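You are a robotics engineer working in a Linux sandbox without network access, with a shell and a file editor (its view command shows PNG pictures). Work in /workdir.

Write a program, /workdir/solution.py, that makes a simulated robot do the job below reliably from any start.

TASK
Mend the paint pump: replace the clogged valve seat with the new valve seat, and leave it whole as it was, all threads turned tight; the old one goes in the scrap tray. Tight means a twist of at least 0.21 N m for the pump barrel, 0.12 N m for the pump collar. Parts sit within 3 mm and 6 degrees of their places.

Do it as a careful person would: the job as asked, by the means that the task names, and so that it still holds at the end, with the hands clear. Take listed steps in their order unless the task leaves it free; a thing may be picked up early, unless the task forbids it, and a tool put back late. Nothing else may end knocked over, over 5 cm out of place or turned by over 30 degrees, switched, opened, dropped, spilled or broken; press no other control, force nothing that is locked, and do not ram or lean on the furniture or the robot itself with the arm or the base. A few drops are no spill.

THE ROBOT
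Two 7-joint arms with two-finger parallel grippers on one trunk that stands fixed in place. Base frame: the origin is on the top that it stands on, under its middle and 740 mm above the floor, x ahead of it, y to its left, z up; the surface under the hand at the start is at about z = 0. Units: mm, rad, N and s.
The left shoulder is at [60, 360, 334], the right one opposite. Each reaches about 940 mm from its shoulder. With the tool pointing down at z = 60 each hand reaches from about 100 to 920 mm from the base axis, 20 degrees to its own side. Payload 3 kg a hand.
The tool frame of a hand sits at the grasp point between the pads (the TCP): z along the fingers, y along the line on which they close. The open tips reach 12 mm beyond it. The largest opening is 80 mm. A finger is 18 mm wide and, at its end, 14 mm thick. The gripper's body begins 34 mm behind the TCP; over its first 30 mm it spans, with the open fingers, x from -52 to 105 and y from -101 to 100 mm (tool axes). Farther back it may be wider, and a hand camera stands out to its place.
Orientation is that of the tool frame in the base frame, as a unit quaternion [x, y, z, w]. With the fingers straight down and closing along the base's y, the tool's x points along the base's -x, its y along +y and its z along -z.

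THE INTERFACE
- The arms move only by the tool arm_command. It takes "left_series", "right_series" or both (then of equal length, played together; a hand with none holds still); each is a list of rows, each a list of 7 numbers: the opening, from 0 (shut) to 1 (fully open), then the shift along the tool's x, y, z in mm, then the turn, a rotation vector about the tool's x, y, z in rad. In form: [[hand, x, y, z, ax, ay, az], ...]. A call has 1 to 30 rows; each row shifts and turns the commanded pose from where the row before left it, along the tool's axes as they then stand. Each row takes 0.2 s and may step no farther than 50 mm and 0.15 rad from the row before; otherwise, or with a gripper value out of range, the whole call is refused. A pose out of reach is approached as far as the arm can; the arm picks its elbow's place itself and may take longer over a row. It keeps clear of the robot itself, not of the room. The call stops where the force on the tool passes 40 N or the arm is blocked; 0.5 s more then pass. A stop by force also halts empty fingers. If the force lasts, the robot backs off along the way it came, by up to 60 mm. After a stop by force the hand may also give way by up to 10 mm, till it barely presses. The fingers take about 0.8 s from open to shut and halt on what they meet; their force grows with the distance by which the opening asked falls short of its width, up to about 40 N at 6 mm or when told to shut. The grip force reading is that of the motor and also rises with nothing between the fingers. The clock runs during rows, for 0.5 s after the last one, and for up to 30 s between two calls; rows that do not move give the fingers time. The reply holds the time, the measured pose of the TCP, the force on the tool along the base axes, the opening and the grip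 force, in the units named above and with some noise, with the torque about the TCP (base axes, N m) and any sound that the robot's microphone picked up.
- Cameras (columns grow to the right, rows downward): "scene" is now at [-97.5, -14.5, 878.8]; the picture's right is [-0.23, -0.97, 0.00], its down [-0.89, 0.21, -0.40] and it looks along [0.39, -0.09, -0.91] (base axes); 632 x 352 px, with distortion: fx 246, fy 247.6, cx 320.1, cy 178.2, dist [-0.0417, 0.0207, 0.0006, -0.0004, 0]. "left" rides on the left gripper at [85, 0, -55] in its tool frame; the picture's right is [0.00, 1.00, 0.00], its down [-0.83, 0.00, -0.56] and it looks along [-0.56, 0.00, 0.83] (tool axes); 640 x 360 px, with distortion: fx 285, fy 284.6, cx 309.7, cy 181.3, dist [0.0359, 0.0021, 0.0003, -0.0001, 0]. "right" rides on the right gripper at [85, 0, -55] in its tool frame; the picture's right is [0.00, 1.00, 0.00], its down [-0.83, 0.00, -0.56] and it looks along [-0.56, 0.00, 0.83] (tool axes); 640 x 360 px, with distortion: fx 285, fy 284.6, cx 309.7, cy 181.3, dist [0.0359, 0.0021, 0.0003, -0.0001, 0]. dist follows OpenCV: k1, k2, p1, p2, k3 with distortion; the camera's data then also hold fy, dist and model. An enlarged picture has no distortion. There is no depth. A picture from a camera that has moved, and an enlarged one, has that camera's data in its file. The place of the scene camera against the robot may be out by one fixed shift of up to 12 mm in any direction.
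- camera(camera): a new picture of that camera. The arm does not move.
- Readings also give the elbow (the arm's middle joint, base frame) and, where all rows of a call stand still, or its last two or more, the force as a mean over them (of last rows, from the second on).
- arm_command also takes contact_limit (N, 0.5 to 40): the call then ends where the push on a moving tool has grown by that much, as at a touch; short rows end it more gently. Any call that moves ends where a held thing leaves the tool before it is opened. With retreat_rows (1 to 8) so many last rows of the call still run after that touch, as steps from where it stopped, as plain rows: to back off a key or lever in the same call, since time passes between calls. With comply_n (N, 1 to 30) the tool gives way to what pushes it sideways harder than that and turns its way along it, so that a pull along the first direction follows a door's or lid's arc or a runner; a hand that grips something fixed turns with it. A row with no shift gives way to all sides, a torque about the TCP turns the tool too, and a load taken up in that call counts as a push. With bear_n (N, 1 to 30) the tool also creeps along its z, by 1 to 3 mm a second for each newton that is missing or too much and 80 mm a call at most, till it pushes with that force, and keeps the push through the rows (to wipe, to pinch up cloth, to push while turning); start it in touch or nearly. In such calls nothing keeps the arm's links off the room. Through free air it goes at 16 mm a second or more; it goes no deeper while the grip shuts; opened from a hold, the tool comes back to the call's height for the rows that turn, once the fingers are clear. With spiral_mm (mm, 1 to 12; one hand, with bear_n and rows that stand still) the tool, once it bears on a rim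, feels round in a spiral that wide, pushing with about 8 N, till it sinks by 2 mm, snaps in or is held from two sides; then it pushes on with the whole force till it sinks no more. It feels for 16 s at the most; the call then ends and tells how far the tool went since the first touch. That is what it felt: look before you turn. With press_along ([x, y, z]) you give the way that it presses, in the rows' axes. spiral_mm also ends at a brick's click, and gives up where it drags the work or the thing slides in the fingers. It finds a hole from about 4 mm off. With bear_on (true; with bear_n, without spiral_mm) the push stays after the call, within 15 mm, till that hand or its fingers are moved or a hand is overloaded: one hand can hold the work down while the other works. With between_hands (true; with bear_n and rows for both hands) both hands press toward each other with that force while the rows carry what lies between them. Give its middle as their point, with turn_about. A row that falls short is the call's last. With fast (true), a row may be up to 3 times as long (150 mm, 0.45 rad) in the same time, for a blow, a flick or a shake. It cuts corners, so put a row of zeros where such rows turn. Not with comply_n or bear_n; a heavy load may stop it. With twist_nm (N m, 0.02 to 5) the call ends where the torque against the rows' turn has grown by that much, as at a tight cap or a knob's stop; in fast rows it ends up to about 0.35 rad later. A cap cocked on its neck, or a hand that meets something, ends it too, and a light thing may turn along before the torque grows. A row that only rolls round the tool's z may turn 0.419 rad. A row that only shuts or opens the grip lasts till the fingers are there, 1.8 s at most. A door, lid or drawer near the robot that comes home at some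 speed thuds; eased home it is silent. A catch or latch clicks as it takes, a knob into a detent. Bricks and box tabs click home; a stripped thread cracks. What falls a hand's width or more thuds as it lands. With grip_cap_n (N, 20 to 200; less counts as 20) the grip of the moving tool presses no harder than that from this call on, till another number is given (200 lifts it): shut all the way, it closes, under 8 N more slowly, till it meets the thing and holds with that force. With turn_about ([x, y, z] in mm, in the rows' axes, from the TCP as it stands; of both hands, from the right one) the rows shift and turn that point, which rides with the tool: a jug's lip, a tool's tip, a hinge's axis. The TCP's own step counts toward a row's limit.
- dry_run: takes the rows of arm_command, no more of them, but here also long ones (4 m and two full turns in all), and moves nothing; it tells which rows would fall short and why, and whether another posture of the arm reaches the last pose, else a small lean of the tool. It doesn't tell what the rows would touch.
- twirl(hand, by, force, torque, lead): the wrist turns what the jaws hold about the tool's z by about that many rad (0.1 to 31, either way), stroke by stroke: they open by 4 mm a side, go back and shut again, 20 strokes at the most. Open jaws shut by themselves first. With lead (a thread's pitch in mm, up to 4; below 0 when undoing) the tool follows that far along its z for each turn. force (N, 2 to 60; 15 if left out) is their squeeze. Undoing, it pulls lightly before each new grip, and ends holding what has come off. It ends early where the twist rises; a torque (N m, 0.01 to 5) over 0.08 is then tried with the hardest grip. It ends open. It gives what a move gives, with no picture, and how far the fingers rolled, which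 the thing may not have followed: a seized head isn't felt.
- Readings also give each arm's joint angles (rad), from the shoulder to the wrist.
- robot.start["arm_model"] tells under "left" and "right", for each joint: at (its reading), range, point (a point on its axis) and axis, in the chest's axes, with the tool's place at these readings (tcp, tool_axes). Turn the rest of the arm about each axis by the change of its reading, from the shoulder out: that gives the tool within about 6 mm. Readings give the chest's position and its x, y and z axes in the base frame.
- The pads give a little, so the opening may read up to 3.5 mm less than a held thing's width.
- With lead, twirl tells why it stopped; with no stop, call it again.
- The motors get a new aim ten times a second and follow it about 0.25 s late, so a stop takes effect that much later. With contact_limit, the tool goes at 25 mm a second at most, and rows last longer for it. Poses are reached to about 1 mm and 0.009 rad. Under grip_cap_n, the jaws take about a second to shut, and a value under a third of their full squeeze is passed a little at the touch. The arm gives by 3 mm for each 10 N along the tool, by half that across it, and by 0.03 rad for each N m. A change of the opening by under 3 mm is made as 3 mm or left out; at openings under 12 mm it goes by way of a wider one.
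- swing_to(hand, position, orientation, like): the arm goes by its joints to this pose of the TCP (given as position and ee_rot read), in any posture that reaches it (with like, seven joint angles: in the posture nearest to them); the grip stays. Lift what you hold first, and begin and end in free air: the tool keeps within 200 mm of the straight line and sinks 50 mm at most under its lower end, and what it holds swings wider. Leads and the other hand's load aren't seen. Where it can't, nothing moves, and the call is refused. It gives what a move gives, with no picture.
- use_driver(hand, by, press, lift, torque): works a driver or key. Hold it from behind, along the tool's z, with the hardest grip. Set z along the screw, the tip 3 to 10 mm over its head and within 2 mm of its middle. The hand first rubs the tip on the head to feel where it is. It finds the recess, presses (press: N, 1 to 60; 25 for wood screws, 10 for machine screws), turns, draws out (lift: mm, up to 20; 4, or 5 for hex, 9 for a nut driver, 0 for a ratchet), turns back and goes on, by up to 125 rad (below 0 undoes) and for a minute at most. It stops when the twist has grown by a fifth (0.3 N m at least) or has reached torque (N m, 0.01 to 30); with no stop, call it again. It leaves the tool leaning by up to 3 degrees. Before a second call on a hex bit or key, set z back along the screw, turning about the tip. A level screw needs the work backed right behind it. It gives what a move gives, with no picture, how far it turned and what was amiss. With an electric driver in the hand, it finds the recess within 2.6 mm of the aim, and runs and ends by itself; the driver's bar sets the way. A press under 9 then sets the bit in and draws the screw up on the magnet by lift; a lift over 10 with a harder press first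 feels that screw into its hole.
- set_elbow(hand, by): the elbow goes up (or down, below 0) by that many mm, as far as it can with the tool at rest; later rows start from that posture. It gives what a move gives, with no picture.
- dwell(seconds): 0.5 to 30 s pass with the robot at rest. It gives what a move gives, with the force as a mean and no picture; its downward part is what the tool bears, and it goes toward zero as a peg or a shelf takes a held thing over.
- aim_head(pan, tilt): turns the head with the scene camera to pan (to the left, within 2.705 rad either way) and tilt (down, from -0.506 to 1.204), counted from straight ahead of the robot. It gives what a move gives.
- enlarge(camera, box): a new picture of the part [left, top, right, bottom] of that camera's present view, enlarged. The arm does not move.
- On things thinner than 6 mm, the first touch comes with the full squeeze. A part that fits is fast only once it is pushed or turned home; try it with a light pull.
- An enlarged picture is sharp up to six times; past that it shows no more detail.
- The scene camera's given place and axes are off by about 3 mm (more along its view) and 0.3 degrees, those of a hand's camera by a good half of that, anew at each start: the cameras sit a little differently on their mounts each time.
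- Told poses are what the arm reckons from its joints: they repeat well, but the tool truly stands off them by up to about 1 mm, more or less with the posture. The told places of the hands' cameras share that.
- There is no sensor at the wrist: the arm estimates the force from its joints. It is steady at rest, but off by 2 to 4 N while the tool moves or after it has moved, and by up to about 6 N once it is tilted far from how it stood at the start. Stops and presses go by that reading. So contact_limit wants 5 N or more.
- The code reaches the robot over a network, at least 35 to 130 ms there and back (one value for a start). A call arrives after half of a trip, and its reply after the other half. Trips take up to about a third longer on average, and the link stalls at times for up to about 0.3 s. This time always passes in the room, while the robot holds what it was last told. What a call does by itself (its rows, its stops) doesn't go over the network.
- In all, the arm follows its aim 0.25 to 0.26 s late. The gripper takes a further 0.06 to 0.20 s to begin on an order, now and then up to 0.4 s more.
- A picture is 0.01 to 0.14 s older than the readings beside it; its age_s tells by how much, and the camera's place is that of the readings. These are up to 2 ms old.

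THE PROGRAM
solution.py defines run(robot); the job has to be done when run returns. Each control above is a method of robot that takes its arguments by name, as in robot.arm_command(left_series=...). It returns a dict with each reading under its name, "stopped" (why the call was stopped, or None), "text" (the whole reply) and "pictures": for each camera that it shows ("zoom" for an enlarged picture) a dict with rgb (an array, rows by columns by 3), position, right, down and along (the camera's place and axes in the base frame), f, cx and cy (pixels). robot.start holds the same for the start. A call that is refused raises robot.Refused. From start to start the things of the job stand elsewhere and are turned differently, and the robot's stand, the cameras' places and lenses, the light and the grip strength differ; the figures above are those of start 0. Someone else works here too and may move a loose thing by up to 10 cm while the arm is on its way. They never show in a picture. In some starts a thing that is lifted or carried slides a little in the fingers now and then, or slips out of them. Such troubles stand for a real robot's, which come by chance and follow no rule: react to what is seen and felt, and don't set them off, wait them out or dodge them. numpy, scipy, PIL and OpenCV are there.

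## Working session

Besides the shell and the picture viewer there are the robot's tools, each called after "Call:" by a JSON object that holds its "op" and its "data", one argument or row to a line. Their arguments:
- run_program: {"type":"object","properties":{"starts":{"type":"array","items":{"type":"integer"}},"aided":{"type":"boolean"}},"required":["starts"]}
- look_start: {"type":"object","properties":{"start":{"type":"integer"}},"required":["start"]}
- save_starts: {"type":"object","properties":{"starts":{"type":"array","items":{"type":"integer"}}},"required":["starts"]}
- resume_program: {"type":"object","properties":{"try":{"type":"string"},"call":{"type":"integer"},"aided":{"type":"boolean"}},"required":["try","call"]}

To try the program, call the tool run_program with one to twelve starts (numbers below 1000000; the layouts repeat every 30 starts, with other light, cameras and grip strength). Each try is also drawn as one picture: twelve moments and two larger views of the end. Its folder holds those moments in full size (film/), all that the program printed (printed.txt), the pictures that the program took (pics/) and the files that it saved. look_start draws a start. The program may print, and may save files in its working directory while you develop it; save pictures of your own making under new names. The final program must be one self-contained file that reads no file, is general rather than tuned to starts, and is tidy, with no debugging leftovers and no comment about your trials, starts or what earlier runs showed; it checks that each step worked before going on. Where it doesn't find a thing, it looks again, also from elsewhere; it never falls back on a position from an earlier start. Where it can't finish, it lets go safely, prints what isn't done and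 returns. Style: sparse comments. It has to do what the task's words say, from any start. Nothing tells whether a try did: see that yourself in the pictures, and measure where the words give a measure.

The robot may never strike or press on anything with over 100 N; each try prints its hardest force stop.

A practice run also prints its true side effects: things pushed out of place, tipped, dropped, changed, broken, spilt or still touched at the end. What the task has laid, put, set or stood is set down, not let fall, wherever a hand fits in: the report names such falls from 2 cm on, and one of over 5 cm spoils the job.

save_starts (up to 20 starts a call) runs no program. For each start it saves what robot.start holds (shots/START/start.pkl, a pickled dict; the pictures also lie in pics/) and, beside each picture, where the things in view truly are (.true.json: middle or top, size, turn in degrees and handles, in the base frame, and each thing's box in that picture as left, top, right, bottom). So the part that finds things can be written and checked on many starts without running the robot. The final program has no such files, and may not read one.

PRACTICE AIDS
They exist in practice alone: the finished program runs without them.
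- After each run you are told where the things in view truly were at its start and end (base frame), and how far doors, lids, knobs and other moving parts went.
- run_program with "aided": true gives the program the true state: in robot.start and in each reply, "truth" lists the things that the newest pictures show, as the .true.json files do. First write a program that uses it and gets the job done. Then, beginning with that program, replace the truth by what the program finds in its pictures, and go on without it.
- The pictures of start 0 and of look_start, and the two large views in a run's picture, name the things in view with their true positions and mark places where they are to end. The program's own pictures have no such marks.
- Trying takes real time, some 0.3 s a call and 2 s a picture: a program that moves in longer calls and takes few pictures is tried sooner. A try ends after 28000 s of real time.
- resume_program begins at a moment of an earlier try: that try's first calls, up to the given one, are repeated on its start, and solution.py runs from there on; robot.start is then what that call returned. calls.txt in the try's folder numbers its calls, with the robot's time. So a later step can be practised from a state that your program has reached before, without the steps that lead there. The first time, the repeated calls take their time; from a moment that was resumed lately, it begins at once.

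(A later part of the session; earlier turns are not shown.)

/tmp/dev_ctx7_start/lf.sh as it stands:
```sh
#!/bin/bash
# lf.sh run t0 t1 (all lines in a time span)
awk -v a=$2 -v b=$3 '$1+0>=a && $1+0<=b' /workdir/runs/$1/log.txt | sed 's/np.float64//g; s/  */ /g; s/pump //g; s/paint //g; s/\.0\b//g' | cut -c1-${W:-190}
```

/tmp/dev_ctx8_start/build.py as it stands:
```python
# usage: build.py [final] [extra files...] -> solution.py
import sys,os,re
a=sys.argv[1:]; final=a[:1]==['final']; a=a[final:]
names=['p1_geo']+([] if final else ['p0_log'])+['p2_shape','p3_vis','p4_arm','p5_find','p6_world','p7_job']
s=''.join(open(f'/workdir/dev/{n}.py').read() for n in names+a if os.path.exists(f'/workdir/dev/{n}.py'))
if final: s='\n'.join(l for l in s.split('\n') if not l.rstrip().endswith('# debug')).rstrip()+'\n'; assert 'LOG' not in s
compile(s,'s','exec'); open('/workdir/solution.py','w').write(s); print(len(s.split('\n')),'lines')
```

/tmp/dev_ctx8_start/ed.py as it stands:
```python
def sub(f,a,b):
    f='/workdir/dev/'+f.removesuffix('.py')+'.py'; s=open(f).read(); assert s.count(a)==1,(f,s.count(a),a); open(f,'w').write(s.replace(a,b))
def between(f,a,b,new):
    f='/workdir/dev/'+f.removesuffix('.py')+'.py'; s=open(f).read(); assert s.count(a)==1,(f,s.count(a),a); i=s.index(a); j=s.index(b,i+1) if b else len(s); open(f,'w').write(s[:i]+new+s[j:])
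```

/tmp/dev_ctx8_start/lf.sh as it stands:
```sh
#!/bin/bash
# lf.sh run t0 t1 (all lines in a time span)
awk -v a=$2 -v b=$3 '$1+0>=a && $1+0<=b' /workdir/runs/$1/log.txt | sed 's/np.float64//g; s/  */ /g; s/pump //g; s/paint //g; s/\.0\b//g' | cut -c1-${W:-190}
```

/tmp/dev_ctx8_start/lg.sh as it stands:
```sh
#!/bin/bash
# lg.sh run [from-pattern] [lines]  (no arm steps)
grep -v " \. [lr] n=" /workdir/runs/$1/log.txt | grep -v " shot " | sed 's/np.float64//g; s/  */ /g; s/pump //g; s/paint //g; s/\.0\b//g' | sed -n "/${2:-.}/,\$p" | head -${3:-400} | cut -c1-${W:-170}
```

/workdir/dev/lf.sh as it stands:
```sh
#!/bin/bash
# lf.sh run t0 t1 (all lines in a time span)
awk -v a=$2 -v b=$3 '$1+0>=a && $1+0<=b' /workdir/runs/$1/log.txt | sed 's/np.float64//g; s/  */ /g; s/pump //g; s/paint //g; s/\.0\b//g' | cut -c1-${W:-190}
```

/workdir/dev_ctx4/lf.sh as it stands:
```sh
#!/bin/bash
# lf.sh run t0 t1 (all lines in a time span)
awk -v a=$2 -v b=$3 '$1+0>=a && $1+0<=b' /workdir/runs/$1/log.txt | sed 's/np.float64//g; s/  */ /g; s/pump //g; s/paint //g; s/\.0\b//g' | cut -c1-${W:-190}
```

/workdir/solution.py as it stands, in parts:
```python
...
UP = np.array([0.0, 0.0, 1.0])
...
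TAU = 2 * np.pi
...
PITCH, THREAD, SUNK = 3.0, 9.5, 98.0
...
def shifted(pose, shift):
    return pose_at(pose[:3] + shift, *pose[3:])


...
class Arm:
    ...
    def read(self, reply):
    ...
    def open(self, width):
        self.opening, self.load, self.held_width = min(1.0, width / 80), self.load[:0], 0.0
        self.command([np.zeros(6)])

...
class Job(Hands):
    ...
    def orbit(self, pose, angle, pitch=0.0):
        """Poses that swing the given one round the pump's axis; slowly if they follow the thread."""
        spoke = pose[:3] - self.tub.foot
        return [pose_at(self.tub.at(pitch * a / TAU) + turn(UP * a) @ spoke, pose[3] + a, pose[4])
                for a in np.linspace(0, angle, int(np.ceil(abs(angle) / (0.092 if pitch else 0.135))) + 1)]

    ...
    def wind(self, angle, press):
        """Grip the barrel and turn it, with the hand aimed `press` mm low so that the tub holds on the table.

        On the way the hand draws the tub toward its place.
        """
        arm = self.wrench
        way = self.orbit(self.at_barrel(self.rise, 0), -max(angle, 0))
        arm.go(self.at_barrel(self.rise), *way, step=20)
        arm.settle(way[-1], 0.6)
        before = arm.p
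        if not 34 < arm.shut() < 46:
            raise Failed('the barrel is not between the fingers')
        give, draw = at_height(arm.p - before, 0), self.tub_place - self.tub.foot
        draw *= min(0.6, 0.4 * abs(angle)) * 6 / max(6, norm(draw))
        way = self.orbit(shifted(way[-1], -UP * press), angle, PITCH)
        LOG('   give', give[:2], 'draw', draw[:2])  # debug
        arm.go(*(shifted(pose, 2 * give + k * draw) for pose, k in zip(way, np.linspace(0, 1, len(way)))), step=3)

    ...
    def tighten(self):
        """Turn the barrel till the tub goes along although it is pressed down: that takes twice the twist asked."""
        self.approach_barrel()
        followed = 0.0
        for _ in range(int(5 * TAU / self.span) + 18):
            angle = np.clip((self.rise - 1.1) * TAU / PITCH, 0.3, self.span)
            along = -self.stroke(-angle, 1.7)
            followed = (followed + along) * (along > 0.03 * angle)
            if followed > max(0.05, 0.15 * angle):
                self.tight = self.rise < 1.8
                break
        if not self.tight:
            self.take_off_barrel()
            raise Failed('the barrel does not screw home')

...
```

View /workdir/runs/043_start132/film.png

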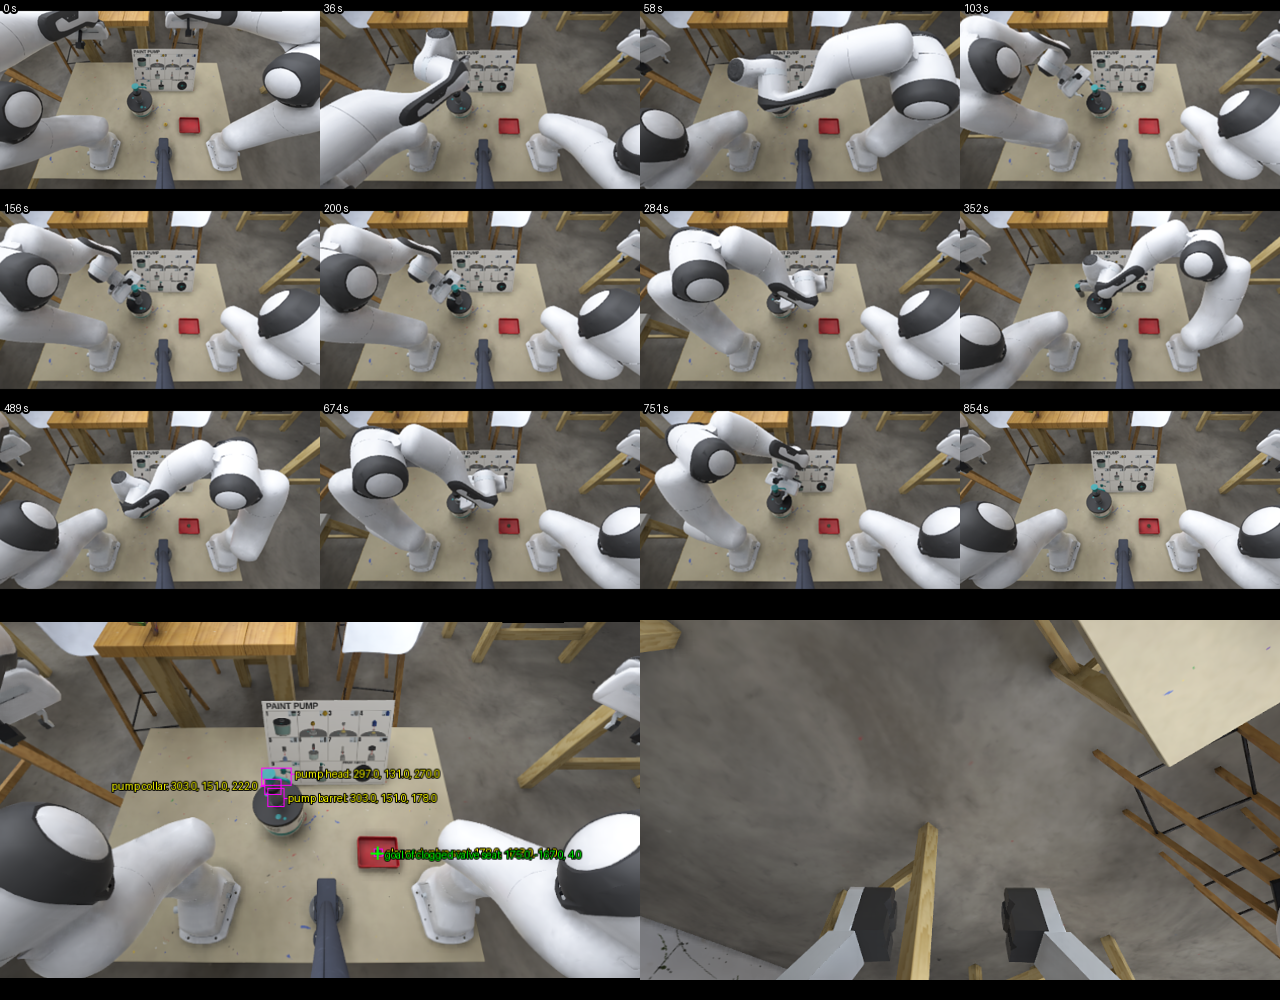

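```bash
cd /workdir && W=150 dev/lf.sh 043_start152 826 892 | grep -v " shot "; echo; W=150 dev/lf.sh 043_start135 790 818 | grep -v " shot "
```

```text
 827.9 . l n=5 p=[251.5 102.1 200.4] s=[49.8 64.8] w=57.4 f=[-0.4 -2.5 0.5] tz=-0.48 q3=0.20 
 830.7 . l n=1 p=[251.8 102.3 200.4] s=[49.7 64.7] w=38.1 f=[-0.5 -2.5 0.5] tz=-0.5 q3=0.20 
 830.7 give [0. 0.] draw [0.14 0.03]
 832.3 . l n=5 p=[252.6 101.7 200.5] s=[33.1 64.7] w=38.1 f=[ 2.7 -1. 0.8] tz=-0.56 q3=0.22 
 832.3 twist -0.56 [ 2.7 -1. 0.8]
 833.5 . l n=1 p=[251.4 100.6 200.3] s=[33.1 64.7] w=58.1 f=[ 1.4 -3.3 0.3] tz=-0.54 q3=0.22 
 836 . l n=9 p=[299.7 158.5 199.8] s=[50.2 65.1] w=58.1 f=[-1.2 -3.1 -0.8] tz=-0.41 q3=0.09 
 836 tub [249.96 99.94] 0.93 []
 836 barrel [-0.15 -0.14 0.73] 0.8 []
 836 stroke [-17.2 0.3 -0.2] rise 0.87 0.73
 839.2 . l n=5 p=[250.7 102.6 200.9] s=[49.7 65.3] w=58.1 f=[ 0.6 -3.4 0.9] tz=-0.58 q3=0.20 
 841.1 . l n=1 p=[252.2 101.9 201. ] s=[49.7 65.3] w=58.1 f=[ 0.5 -1.8 -0.8] tz=-0.52 q3=0.20 
 844 . l n=1 p=[251.8 102.2 201. ] s=[49.6 65.4] w=37.2 f=[ 0.6 -2.5 -0.4] tz=-0.55 q3=0.20 
 844 give [-0.3 0.2] draw [0.12 0.03]
 845.6 . l n=5 p=[252.4 101.6 200.9] s=[32.9 65. ] w=37.2 f=[ 1.7 -1.1 6.6] tz=-0.36 q3=0.22 
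 845.6 twist -0.36 [ 1.7 -1.1 6.6]
 847.2 . l n=1 p=[252.4 101.6 200.8] s=[32.9 65. ] w=58.3 f=[-0.8 -2.5 1.2] tz=-0.38 q3=0.22 
 849.6 . l n=9 p=[299.7 160.1 199.9] s=[50. 65.] w=58.3 f=[-0.7 -2.2 0.1] tz=-0.36 q3=0.09 
 849.6 tub [249.98 100.03] 0.95 []
 849.6 barrel [-0.08 -0.17 0.62] 0.8 []
 849.6 stroke [-17.2 -0.3 -0.5] rise 0.7 0.62
 853 . l n=5 p=[251.4 102.4 200.3] s=[49.9 64.7] w=58.3 f=[ 0.1 -1.8 -1.3] tz=-0.47 q3=0.20 
 855.8 . l n=1 p=[251.9 102.2 200.3] s=[50.1 64.6] w=38.1 f=[-1. -2.5 -1.3] tz=-0.44 q3=0.20 
 855.8 give [ 0.3 -0.3] draw [0.12 0.02]
 857.5 . l n=5 p=[252.5 101.4 200.1] s=[33.1 65. ] w=38.1 f=[-1.9 2.6 5.3] tz=-0.49 q3=0.22 
 857.5 twist -0.49 [-1.9 2.6 5.3]
 858.9 . l n=1 p=[252.4 101.5 200. ] s=[33.2 65. ] w=58.1 f=[ 0.4 -2.3 -0.9] tz=-0.52 q3=0.22 
 861.3 . l n=9 p=[299.8 158.7 199.4] s=[49.8 65.2] w=58.1 f=[ 0.5 -2.3 -0.1] tz=-0.49 q3=0.09 
 861.3 tub [249.58 99.81] 0.94 []
 861.3 barrel [ 0.01 -0.07 0.73] 0.79 []
 861.3 stroke [-17.2 0.1 -0.4] rise 0.61 0.73
 864.5 . l n=5 p=[251.3 102.2 200.8] s=[49.9 65.1] w=58.1 f=[ 0.6 -2.1 0.3] tz=-0.56 q3=0.20 
 867.4 . l n=1 p=[251.7 102.2 200.9] s=[49.9 65.1] w=37.4 f=[ 0.2 -3.3 0.2] tz=-0.54 q3=0.20 
 867.4 give [ 0.2 -0.2] draw [0.17 0.04]
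 869 . l n=5 p=[252.4 101.7 200.8] s=[33.1 64.9] w=37.4 f=[-1.9 0.9 9.3] tz=-0.27 q3=0.21 
 869 twist -0.27 [-1.9 0.9 9.3]
 870.4 . l n=1 p=[252.4 101.7 200.7] s=[33.1 64.9] w=58.5 f=[-0.3 -2. 0.3] tz=-0.42 q3=0.21 
 872.8 . l n=9 p=[300.1 158.4 198.4] s=[49.7 65. ] w=58.5 f=[-1.1 -2.5 0. ] tz=-0.35 q3=0.09 
 872.8 tub [249.83 99.91] 0.95 []
 872.8 barrel [-0.06 -0.1 0.59] 0.78 []
 872.8 stroke [-17.2 0.1 -0.3] rise 0.5 0.59
 876.1 . l n=5 p=[251.5 102.2 200.2] s=[49.7 65. ] w=58.5 f=[ 0. -0.3 -0.1] tz=-0.3 q3=0.20 
 879.2 . l n=1 p=[252. 102.3 200.1] s=[49.8 65.2] w=37.8 f=[ 1.1 0.3 -4.9] tz=-0.3 q3=0.20 
 879.2 give [ 0.2 -0.1] draw [0.14 0.03]
 880.8 . l n=5 p=[251.8 101.3 200.1] s=[33.4 64.9] w=37.8 f=[-1.5 0. 0.5] tz=-0.26 q3=0.21 
 880.8 twist -0.26 [-1.5 0. 0.5]
 882.7 . l n=1 p=[252.4 101.1 200. ] s=[32.9 65. ] w=57.9 f=[ 0.1 -2.5 0.2] tz=-0.4 q3=0.21 
 885.1 . l n=9 p=[300. 159.5 200.3] s=[50.2 64.9] w=57.9 f=[ 1. -3.7 -1.6] tz=-0.58 q3=0.09 
 885.1 tub [248.64 99.54] 0.95 []
 885.1 barrel [-0.04 -0.05 0.55] 0.78 []
 885.1 stroke [-17.2 -3.5 -3.8] rise 0.44 0.55
 891 . l n=17 p=[210.9 78.8 375.6] s=[29.9 -0.1] w=57.9 f=[0.6 0.1 0. ] tz=0.05 q3=0.64 
 891 tub [248.15 99.12] 0.87 []
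 891 nozzle [-92.13 -3.71 -91.27] [ 1.25 0.47 255.61] 0.74 []

 791.2 . l n=1 p=[350.2 103.9 200.5] s=[80. 64.7] w=58.5 f=[0. 0.7 1.7] tz=-0.23 q3=-0.57 
 793 . l n=1 p=[349.3 105.1 200.5] s=[80. 64.7] w=58.5 f=[0.5 0.4 1.6] tz=-0.18 q3=-0.57 
 795.7 . l n=1 p=[349.3 105. 200.5] s=[80.1 64.7] w=38.1 f=[0.5 0.4 1.6] tz=-0.17 q3=-0.57 
 795.7 give [ 0.1 -0. ] draw [ 0.1 -0.3]
 797.3 . l n=5 p=[350.8 104.7 200.3] s=[63.5 65. ] w=38.1 f=[-5.1 2.8 12.8] tz=0.24 q3=-0.59 
 797.3 twist 0.24 [-5.1 2.8 12.8]
 798.8 . l n=1 p=[350.7 104.8 200.2] s=[63.5 65. ] w=58.1 f=[-1.2 -0.6 2.4] tz=-0.05 q3=-0.59 
 801.2 . l n=9 p=[363.1 178.6 198.8] s=[79.3 65. ] w=58.1 f=[-0.7 0.9 3.2] tz=0.04 q3=-0.67 
 801.2 tub [349.03 102.19] 0.94 []
 801.2 barrel [-0.11 -0.12 0.01] 0.83 []
 801.2 stroke [-17.2 0. 0.5] rise 0.08 0.01
 804.3 . l n=5 p=[350.3 104.7 199.9] s=[79.7 65. ] w=58.1 f=[0.7 0.7 2.9] tz=-0.27 q3=-0.53 
 806.1 . l n=1 p=[349.4 103.9 200.1] s=[79.7 65. ] w=58.1 f=[1. 0.6 2.2] tz=-0.16 q3=-0.53 
 808 . l n=1 p=[349.5 105.1 201.3] s=[79.7 65. ] w=58.1 f=[0.9 0.3 2.1] tz=-0.3 q3=-0.53 
 810.2 . l n=1 p=[349.4 105. 201.1] s=[79.7 65. ] w=37.2 f=[1.1 0. 2.2] tz=-0.31 q3=-0.53 
 810.2 give [ 0. -0.1] draw [ 0.13 -0.33]
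 811.7 . l n=5 p=[351.9 104.9 200.3] s=[64.9 65.1] w=37.8 f=[-1. 0.9 13.3] tz=0.89 q3=-0.55 
 811.7 twist 0.89 [-1. 0.9 13.3]
 813.3 . l n=1 p=[351.9 105. 200.3] s=[64.9 65.2] w=57.8 f=[-1.2 0.2 2.1] tz=0.03 q3=-0.55 
 815.7 . l n=9 p=[365.6 178.2 198.2] s=[78.3 64.7] w=57.8 f=[-0.9 0.2 1.8] tz=-0.03 q3=-0.62 
 815.7 tub [350.85 102.9 ] 0.94 []
 815.7 barrel [ 0.06 -0.17 0.06] 0.77 []
 815.7 stroke [-17.2 -3. -2.5] rise 0 0.06
```

```bash
cd /workdir && python3 - <<'E'
exec(open('dev/ed.py').read())
sub('p7_job',"way = self.orbit(shifted(way[-1], -UP * press), angle, PITCH)","way = self.orbit(shifted(way[-1], UP * (before[2] - way[-1][2] - press)), angle, PITCH)")
sub('p7_job',"            angle = np.clip((self.rise - 1.1) * TAU / PITCH, 0.3, self.span)\n","            angle = 0.16 if followed > 0.02 else np.clip((self.rise - 1.1) * TAU / PITCH, 0.3, self.span)\n")
sub('p7_job',"if followed > max(0.05, 0.15 * angle):","if followed > max(0.09, 0.15 * angle):")
E
W=150 dev/lg.sh 043_start133 "PLAN strokes" 200 | grep "stroke\|twist\|pull\|set on\|nozzle" | head -70; python3 dev/build.py; SOL=/workdir/solution.py OMP_NUM_THREADS=1 timeout 500 python3 dev/fake.py 3 10 2>&1 | tail -4 | cut -c1-200
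```

```text
 91 PLAN strokes l [ 70. 150.]
 113.7 twist 0.06 [-5. 1.4 11.5]
 116.8 stroke [25.8 0.2 1.1] rise 0.26 0.37
 135.2 twist 0.15 [-8.9 0.1 7.2]
 138.6 stroke [150. 0. 1.1] rise 1.48 1.43
 156.3 twist 0.16 [-6.7 1.3 4.4]
 159.7 stroke [150. 0.2 1.4] rise 2.7 2.61
 177.4 twist 0.27 [-5.2 0.2 3. ]
 181.2 stroke [150. 0. 1.4] rise 4 4.14
 201.4 twist 0.21 [-3.9 -0.1 2.9]
 204.5 stroke [150. -0.2 1.3] rise 5.27 5.31
 224.7 twist 0.05 [-3.9 3.1 8.1]
 228 stroke [150. -0. 1.2] rise 6.45 6.29
 248.2 twist 0.21 [-8.3 -4.5 4.8]
 251.4 stroke [150. 0.1 1.4] rise 7.72 7.76
 271.5 twist 0.1 [-3.8 0.1 2.5]
 275.1 stroke [150. -0.1 1.3] rise 8.91 8.78
 298 pull 3.398598102909318 -6.6
 299.1 twist 0.18 [-3.5 0.9 4.3]
 301.9 stroke [150. 0. 1.3] rise 9.79 8.92
 322.7 pull 4.3982955120786755 -2.8
 338.3 nozzle -90.66025782581207
 565.9 nozzle -90.69887198831948
 606.9 barrel set on 9.120218603832086
 613.5 twist -0.16 [-5.9 -5.1 7.2]
 620.6 stroke [-150. -0.2 0.9] rise 7.84 7.77
 637 twist -0.1 [ 0.7 -0.8 -0.3]
 644 stroke [-150. 0. 1.1] rise 6.59 6.58
 656.4 twist -0.06 [0.5 1.5 0. ]
 663.1 stroke [-150. -0.1 1. ] rise 5.37 5.44
 675.6 twist -0.08 [0.6 2.6 6.4]
 682.7 stroke [-150. -0. 1.] rise 4.11 4.1
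 695.2 twist -0.12 [-1.9 1.5 4.6]
 702.5 stroke [-150. -0. 0.9] rise 2.91 3.01
 714.5 twist -0.24 [-3.4 4.5 1. ]
 721.6 stroke [-150. 0.1 1. ] rise 1.69 1.76
 732.7 twist 0.09 [0.4 4.4 4. ]
 737.9 stroke [-70.4 0.1 1.1] rise 1.05 0.94
 745.3 twist 0.3 [-1.2 2.3 4.4]
 749.3 stroke [-17.2 0. 1.1] rise 0.92 0.94
 758.1 twist 0.26 [-4.5 3.1 11.2]
 762 stroke [-17.2 0.1 1.2] rise 0.77 0.77
 771.2 twist 0.46 [-1.9 1.4 4.2]
 775 stroke [-17.2 -0.1 1.1] rise 0.62 0.61
 782 twist 0.23 [-4.4 2.4 9.2]
 785.8 stroke [-17.2 0.1 1.2] rise 0.48 0.48
 794.5 twist 0.31 [-5.2 2.8 8.5]
 798.3 stroke [-17.2 -0. 1.2] rise 0.37 0.44
 805.3 twist 0.5 [-6.3 5.9 3.6]
 809.1 stroke [-17.2 -0.2 1. ] rise 0.21 0.18
 818.3 twist 0.94 [-1.9 3. 7.9]
 822 stroke [-17.2 0.1 1.1] rise 0.03 -0.05
 829.5 twist 1.14 [-4.9 3.1 4.3]
 833.4 stroke [-17.2 -6.2 -5.1] rise 0.04 0.28
2200 lines
Done: the new seat is fitted, the threads are tight and the old seat is in the tray.
3 ok calls 239 sim 602 cpu 21 strokes l [ 70 150] parking [410 300 0] [70 65] cag l [75 0 0] pop l [60 0 0] old l [60 0 0] new l [135 -9 -9] pop l [60 0 0] cag l [60 0 0] barrel l [70 65]
Done: the new seat is fitted, the threads are tight and the old seat is in the tray.
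10 ok calls 254 sim 674 cpu 30 strokes l [ 30 140] parking [350 150 0] [50 65] cag r  pop r  old l [240 26 26] new l [285 34 34] pop r  cag r  barrel l [50 65]
```

Call:
{"op": "run_program", "data": {
  "starts": [180,181,183,185,186,187,188,189]
}}

```text
start 180: the program ran to its end; ended at 837 s after 556 calls; force stops 0; side effects: none; picture: runs/044_start180/film.png
truly, at the start (base frame, mm): valve seat middle [371.0, -110.0, 10.0], turned 58.0 degrees; pump barrel middle [350.0, 100.0, 178.0], turned -90.0 degrees; pump collar middle [350.0, 100.0, 222.0], turned -90.0 degrees; pump head middle [350.0, 79.0, 270.0], turned -90.0 degrees; pump scrap top [188.0, -114.0, 4.0], turned -144.0 degrees; leaflet middle [615.0, 11.0, 133.0], turned -88.0 degrees; paint tub middle [350.0, 100.0, 72.0], turned -90.0 degrees
truly, at the end (base frame, mm): pump plunger middle [352.0, 100.0, 236.0], turned -96.0 degrees; pump barrel middle [352.0, 100.0, 178.0], turned -156.0 degrees; pump collar middle [352.0, 100.0, 222.0], turned -156.0 degrees; pump head middle [350.0, 79.0, 270.0], turned -96.0 degrees; clogged valve seat middle [186.0, -118.0, 14.0], turned -119.0 degrees; pump scrap top [188.0, -114.0, 4.0], turned -144.0 degrees
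Done: the new seat is fitted, the threads are tight and the old seat is in the tray.

start 181: the program ran to its end; ended at 888 s after 588 calls; force stops 0; side effects: none; picture: runs/044_start181/film.png
truly, at the start (base frame, mm): valve seat middle [119.0, -14.0, 10.0], turned -70.0 degrees; pump barrel middle [300.0, 50.0, 178.0], turned -90.0 degrees; pump collar middle [300.0, 50.0, 222.0], turned -90.0 degrees; pump head middle [300.0, 29.0, 270.0], turned -90.0 degrees; pump scrap top [180.0, -144.0, 4.0], turned -80.0 degrees; leaflet middle [589.0, -190.0, 133.0], turned -90.0 degrees
truly, at the end (base frame, mm): pump plunger middle [302.0, 54.0, 236.0], turned -94.0 degrees; pump barrel middle [303.0, 54.0, 178.0], turned 48.0 degrees; pump collar middle [303.0, 54.0, 222.0], turned 48.0 degrees; pump head middle [301.0, 33.0, 270.0], turned -94.0 degrees; clogged valve seat middle [177.0, -145.0, 14.0], turned -92.0 degrees; pump scrap top [180.0, -144.0, 4.0], turned -80.0 degrees
Done: the new seat is fitted, the threads are tight and the old seat is in the tray.

start 183: the program ran to its end; ended at 818 s after 557 calls; force stops 0; side effects: none; picture: runs/044_start183/film.png
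truly, at the start (base frame, mm): valve seat middle [416.0, 18.0, 10.0], turned 115.0 degrees; pump barrel middle [350.0, 150.0, 178.0], turned -90.0 degrees; pump collar middle [350.0, 150.0, 222.0], turned -90.0 degrees; pump head middle [350.0, 129.0, 270.0], turned -90.0 degrees; pump scrap top [161.0, 1.0, 4.0], turned 46.0 degrees; leaflet middle [604.0, 67.0, 133.0], turned -93.0 degrees; paint tub middle [350.0, 150.0, 72.0], turned -90.0 degrees
truly, at the end (base frame, mm): pump plunger middle [352.0, 153.0, 236.0], turned -100.0 degrees; pump barrel middle [352.0, 154.0, 178.0], turned 43.0 degrees; pump collar middle [352.0, 154.0, 222.0], turned 43.0 degrees; pump head middle [349.0, 133.0, 270.0], turned -100.0 degrees; clogged valve seat middle [159.0, -1.0, 14.0], turned 0.0 degrees; pump scrap top [161.0, 1.0, 4.0], turned 46.0 degrees
Done: the new seat is fitted, the threads are tight and the old seat is in the tray.

start 185: the program ran to its end; ended at 889 s after 590 calls; force stops 0; side effects: none; picture: runs/044_start185/film.png
truly, at the start (base frame, mm): valve seat middle [466.0, -20.0, 10.0], turned 120.0 degrees; pump barrel middle [350.0, 100.0, 178.0], turned -90.0 degrees; pump collar middle [350.0, 100.0, 222.0], turned -90.0 degrees; pump head middle [350.0, 79.0, 270.0], turned -90.0 degrees; pump scrap top [176.0, -73.0, 4.0], turned -69.0 degrees; leaflet middle [630.0, -155.0, 133.0], turned -97.0 degrees
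truly, at the end (base frame, mm): valve seat middle [354.0, 103.0, 146.0], turned 136.0 degrees; pump plunger middle [354.0, 103.0, 236.0], turned -105.0 degrees; pump barrel middle [354.0, 104.0, 178.0], turned 43.0 degrees; pump collar middle [354.0, 104.0, 222.0], turned 43.0 degrees; pump head middle [349.0, 83.0, 270.0], turned -105.0 degrees; clogged valve seat middle [176.0, -77.0, 14.0], turned -59.0 degrees; pump scrap top [176.0, -73.0, 4.0], turned -69.0 degrees
Done: the new seat is fitted, the threads are tight and the old seat is in the tray.

start 186: the program ran to its end; ended at 839 s after 543 calls; force stops 0; side effects: none; picture: runs/044_start186/film.png
truly, at the start (base frame, mm): valve seat middle [169.0, 157.0, 10.0], turned 17.0 degrees; pump plunger middle [300.0, 150.0, 236.0], turned -90.0 degrees; pump barrel middle [300.0, 150.0, 178.0], turned -90.0 degrees; pump collar middle [300.0, 150.0, 222.0], turned -90.0 degrees; pump head middle [300.0, 129.0, 270.0], turned -90.0 degrees; pump scrap top [174.0, -61.0, 4.0], turned -166.0 degrees; leaflet middle [562.0, -113.0, 133.0], turned -99.0 degrees
truly, at the end (base frame, mm): pump plunger middle [301.0, 152.0, 236.0], turned -100.0 degrees; pump barrel middle [302.0, 152.0, 178.0], turned 40.0 degrees; pump collar middle [302.0, 152.0, 222.0], turned 40.0 degrees; pump head middle [298.0, 132.0, 270.0], turned -100.0 degrees; clogged valve seat middle [173.0, -62.0, 14.0], turned -15.0 degrees; pump scrap top [174.0, -61.0, 4.0], turned -166.0 degrees
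Done: the new seat is fitted, the threads are tight and the old seat is in the tray.

start 187: the program ran to its end; ended at 843 s after 573 calls; force stops 0; side effects: none; picture: runs/044_start187/film.png
truly, at the start (base frame, mm): valve seat middle [446.0, -45.0, 10.0], turned -130.0 degrees; pump barrel middle [350.0, 150.0, 178.0], turned -90.0 degrees; pump collar middle [350.0, 150.0, 222.0], turned -90.0 degrees; pump head middle [350.0, 129.0, 270.0], turned -90.0 degrees; pump scrap top [358.0, -174.0, 4.0], turned -116.0 degrees; easel back leg middle [953.0, 350.0, 553.0], turned to -0.0 degrees (shut 0.0, open 30.0); leaflet middle [639.0, -36.0, 133.0], turned -89.0 degrees
truly, at the end (base frame, mm): pump plunger middle [351.0, 153.0, 236.0], turned -96.0 degrees; pump barrel middle [351.0, 152.0, 178.0], turned 49.0 degrees; pump collar middle [351.0, 152.0, 222.0], turned 49.0 degrees; pump head middle [349.0, 132.0, 270.0], turned -96.0 degrees; clogged valve seat middle [361.0, -177.0, 14.0], turned -104.0 degrees; pump scrap top [358.0, -174.0, 4.0], turned -116.0 degrees
truly, parts that move: easel back leg turns from 0 (shut) to 30 (open) degrees: -0 at the start, -0 to -0 on the way, -0 at the end
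Done: the new seat is fitted, the threads are tight and the old seat is in the tray.

start 188: the program ran to its end; ended at 851 s after 577 calls; force stops 0; side effects: none; picture: runs/044_start188/film.png
truly, at the start (base frame, mm): valve seat middle [272.0, -28.0, 10.0], turned 150.0 degrees; pump barrel middle [350.0, 100.0, 178.0], turned -90.0 degrees; pump collar middle [350.0, 100.0, 222.0], turned -90.0 degrees; pump head middle [350.0, 79.0, 270.0], turned -90.0 degrees; pump scrap top [330.0, -179.0, 4.0], turned 143.0 degrees; leaflet middle [612.0, -47.0, 133.0], turned -81.0 degrees
truly, at the end (base frame, mm): pump plunger middle [352.0, 104.0, 236.0], turned -97.0 degrees; pump barrel middle [351.0, 104.0, 178.0], turned 48.0 degrees; pump collar middle [351.0, 104.0, 222.0], turned 48.0 degrees; pump head middle [349.0, 84.0, 270.0], turned -97.0 degrees; clogged valve seat middle [328.0, -181.0, 14.0], turned -102.0 degrees; pump scrap top [330.0, -179.0, 4.0], turned 143.0 degrees
Done: the new seat is fitted, the threads are tight and the old seat is in the tray.

start 189: the program ran to its end; ended at 818 s after 555 calls; force stops 0; side effects: none; picture: runs/044_start189/film.png
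truly, at the start (base frame, mm): valve seat middle [243.0, -29.0, 10.0], turned -175.0 degrees; pump barrel middle [350.0, 100.0, 178.0], turned -90.0 degrees; pump collar middle [350.0, 100.0, 222.0], turned -90.0 degrees; pump head middle [350.0, 79.0, 270.0], turned -90.0 degrees; pump scrap top [289.0, -176.0, 4.0], turned -111.0 degrees; leaflet middle [582.0, -235.0, 133.0], turned -84.0 degrees; paint tub middle [350.0, 100.0, 72.0], turned -90.0 degrees; scrap tray middle [289.0, -176.0, 14.0], turned -111.0 degrees
truly, at the end (base frame, mm): pump plunger middle [351.0, 103.0, 236.0], turned -98.0 degrees; pump barrel middle [352.0, 103.0, 178.0], turned 51.0 degrees; pump collar middle [352.0, 103.0, 222.0], turned 51.0 degrees; pump head middle [348.0, 83.0, 270.0], turned -98.0 degrees; clogged valve seat middle [292.0, -178.0, 14.0], turned -120.0 degrees; pump scrap top [289.0, -176.0, 4.0], turned -111.0 degrees
Done: the new seat is fitted, the threads are tight and the old seat is in the tray.
```

```bash
cd /workdir; for d in runs/044_*; do echo "== ${d#runs/044_} $(grep -c leant $d/log.txt) $(grep -h 'TROUBLE' $d/log.txt | sed 's/  */ /g' | cut -c1-70 | tr '\n' ';') $(grep -h ' stroke \| tub \[' $d/log.txt | tail -9 | sed 's/  */ /g; s/^ *[0-9.]* //; s/ 0\.[0-9]* \[\]//; s/rise.*//; s/stroke//; s/tub//' | tr '\n' ' ')"; grep -h "cal right" $d/log.txt | sed 's/  */ /g' | cut -d[ -f4; done
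```

```text
== start180 0   [350.64 101.14]  [-17.2 0.1 1.3]   [350.89 100.93]  [-17.2 -0. 1.3]   [350.82 101.17]  [-17.2 -0.1 1.2]   [352.37 101.94]  [-17.2 -7.2 -6. ]   [351.21 102.13] 
350.23 99.65 0. ] 
== start181 0  448.0 TROUBLE the new seat slipped from the left hand ['mend:2101', ';  [302.15 52.88]  [-9.2 -1.2 -3.3]   [302.64 53.17]  [-9.2 -0.5 -3.8]   [302.84 53.66]  [-9.2 -0.5 -4.3]   [303.52 54.14]  [-9.2 -1.3 -5.6]   [302.64 54.21] 
299.61 50.79 0. ] 
== start183 0   [350.89 152.31]  [-17.2 -0.1 -0.9]   [352.4 154.38]  [-17.2 -4.4 -5.3]   [352.44 154.38]  [-9.2 0.1 -5.2]   [352.85 154.17]  [-17.2 -5.3 -10.5]   [352.71 153.68] 
350.04 149.93 0. ] 
== start185 0   [353.49 104.55]  [-17.2 -1.3 -5.9]   [353.93 104.67]  [-9.2 -2.4 -8.3]   [354.28 105.01]  [-9.2 -0.9 -9.2]   [355.07 105.35]  [ -9.2 -5. -14.2]   [355.17 105.04] 
349.68 99.92 0. ] 
== start186 0   [299.5 151.08]  [-17.2 -0.1 0.1]   [299.56 151.04]  [-17.2 0. 0.1]   [299.47 150.82]  [-17.2 -0.5 -0.4]   [301.27 153. ]  [-17.2 -9.1 -9.5]   [300.94 153.04] 
300.01 149.63 0. ] 
== start187 0   [349.53 150.66]  [-17.2 -1.9 -1.8]   [349.91 151.15]  [-9.2 -0.9 -2.7]   [350.24 151.35]  [-9.2 -1.1 -3.8]   [351.14 152.08]  [-9.2 -1.5 -5.3]   [351.36 151.35] 
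350.09 150.29 0. ] 
== start188 0   [352.86 100.78]  [-9.2 -0.2 -3.4]   [353.79 103.11]  [-17.2 -3.2 -6.7]   [353.8 103.13]  [-9.2 -0.5 -7.1]   [353.3 104.31]  [-9.2 -1.6 -8.7]   [353.48 103.6 ] 
349.96 100.13 0. ] 
== start189 0   [349.85 99.94]  [-17.2 -0.1 -0.2]   [349.92 99.93]  [-17.2 -0. -0.2]   [350.14 100.02]  [-17.2 -0.9 -1.2]   [351.9 102.37]  [-17.2 -6.6 -7.8]   [351.89 102.29] 
350.28 100.92 0. ] 
```

```bash
cd /workdir && ls dev && wc -l dev/p*.py
```

```text
a1.py
a1base.py
a2.py
build.py
ds.py
e1.py
e10.py
e11.py
e2.py
e3.py
e4.py
e5.py
e6.py
e7.py
e8.py
e9.py
ed.py
fake.py
fake_hooks.py
fuzz.py
fuzzl.py
fuzzp.py
kin.py
last.sh
lf.sh
lg.sh
lib0.py
mont.py
p0_log.py
p1_geo.py
p2_shape.py
p3_vis.py
p4_arm.py
p5_find.py
p6_world.py
p7_job.py
st.sh
tight.py
unused.py
vt.py
x1.py
x2.py
x20.py
x30.py
x31.py
x32.py
x33.py
    29 dev/p0_log.py
    88 dev/p1_geo.py
   165 dev/p2_shape.py
   220 dev/p3_vis.py
   272 dev/p4_arm.py
   107 dev/p5_find.py
   459 dev/p6_world.py
   859 dev/p7_job.py
  2199 total
```

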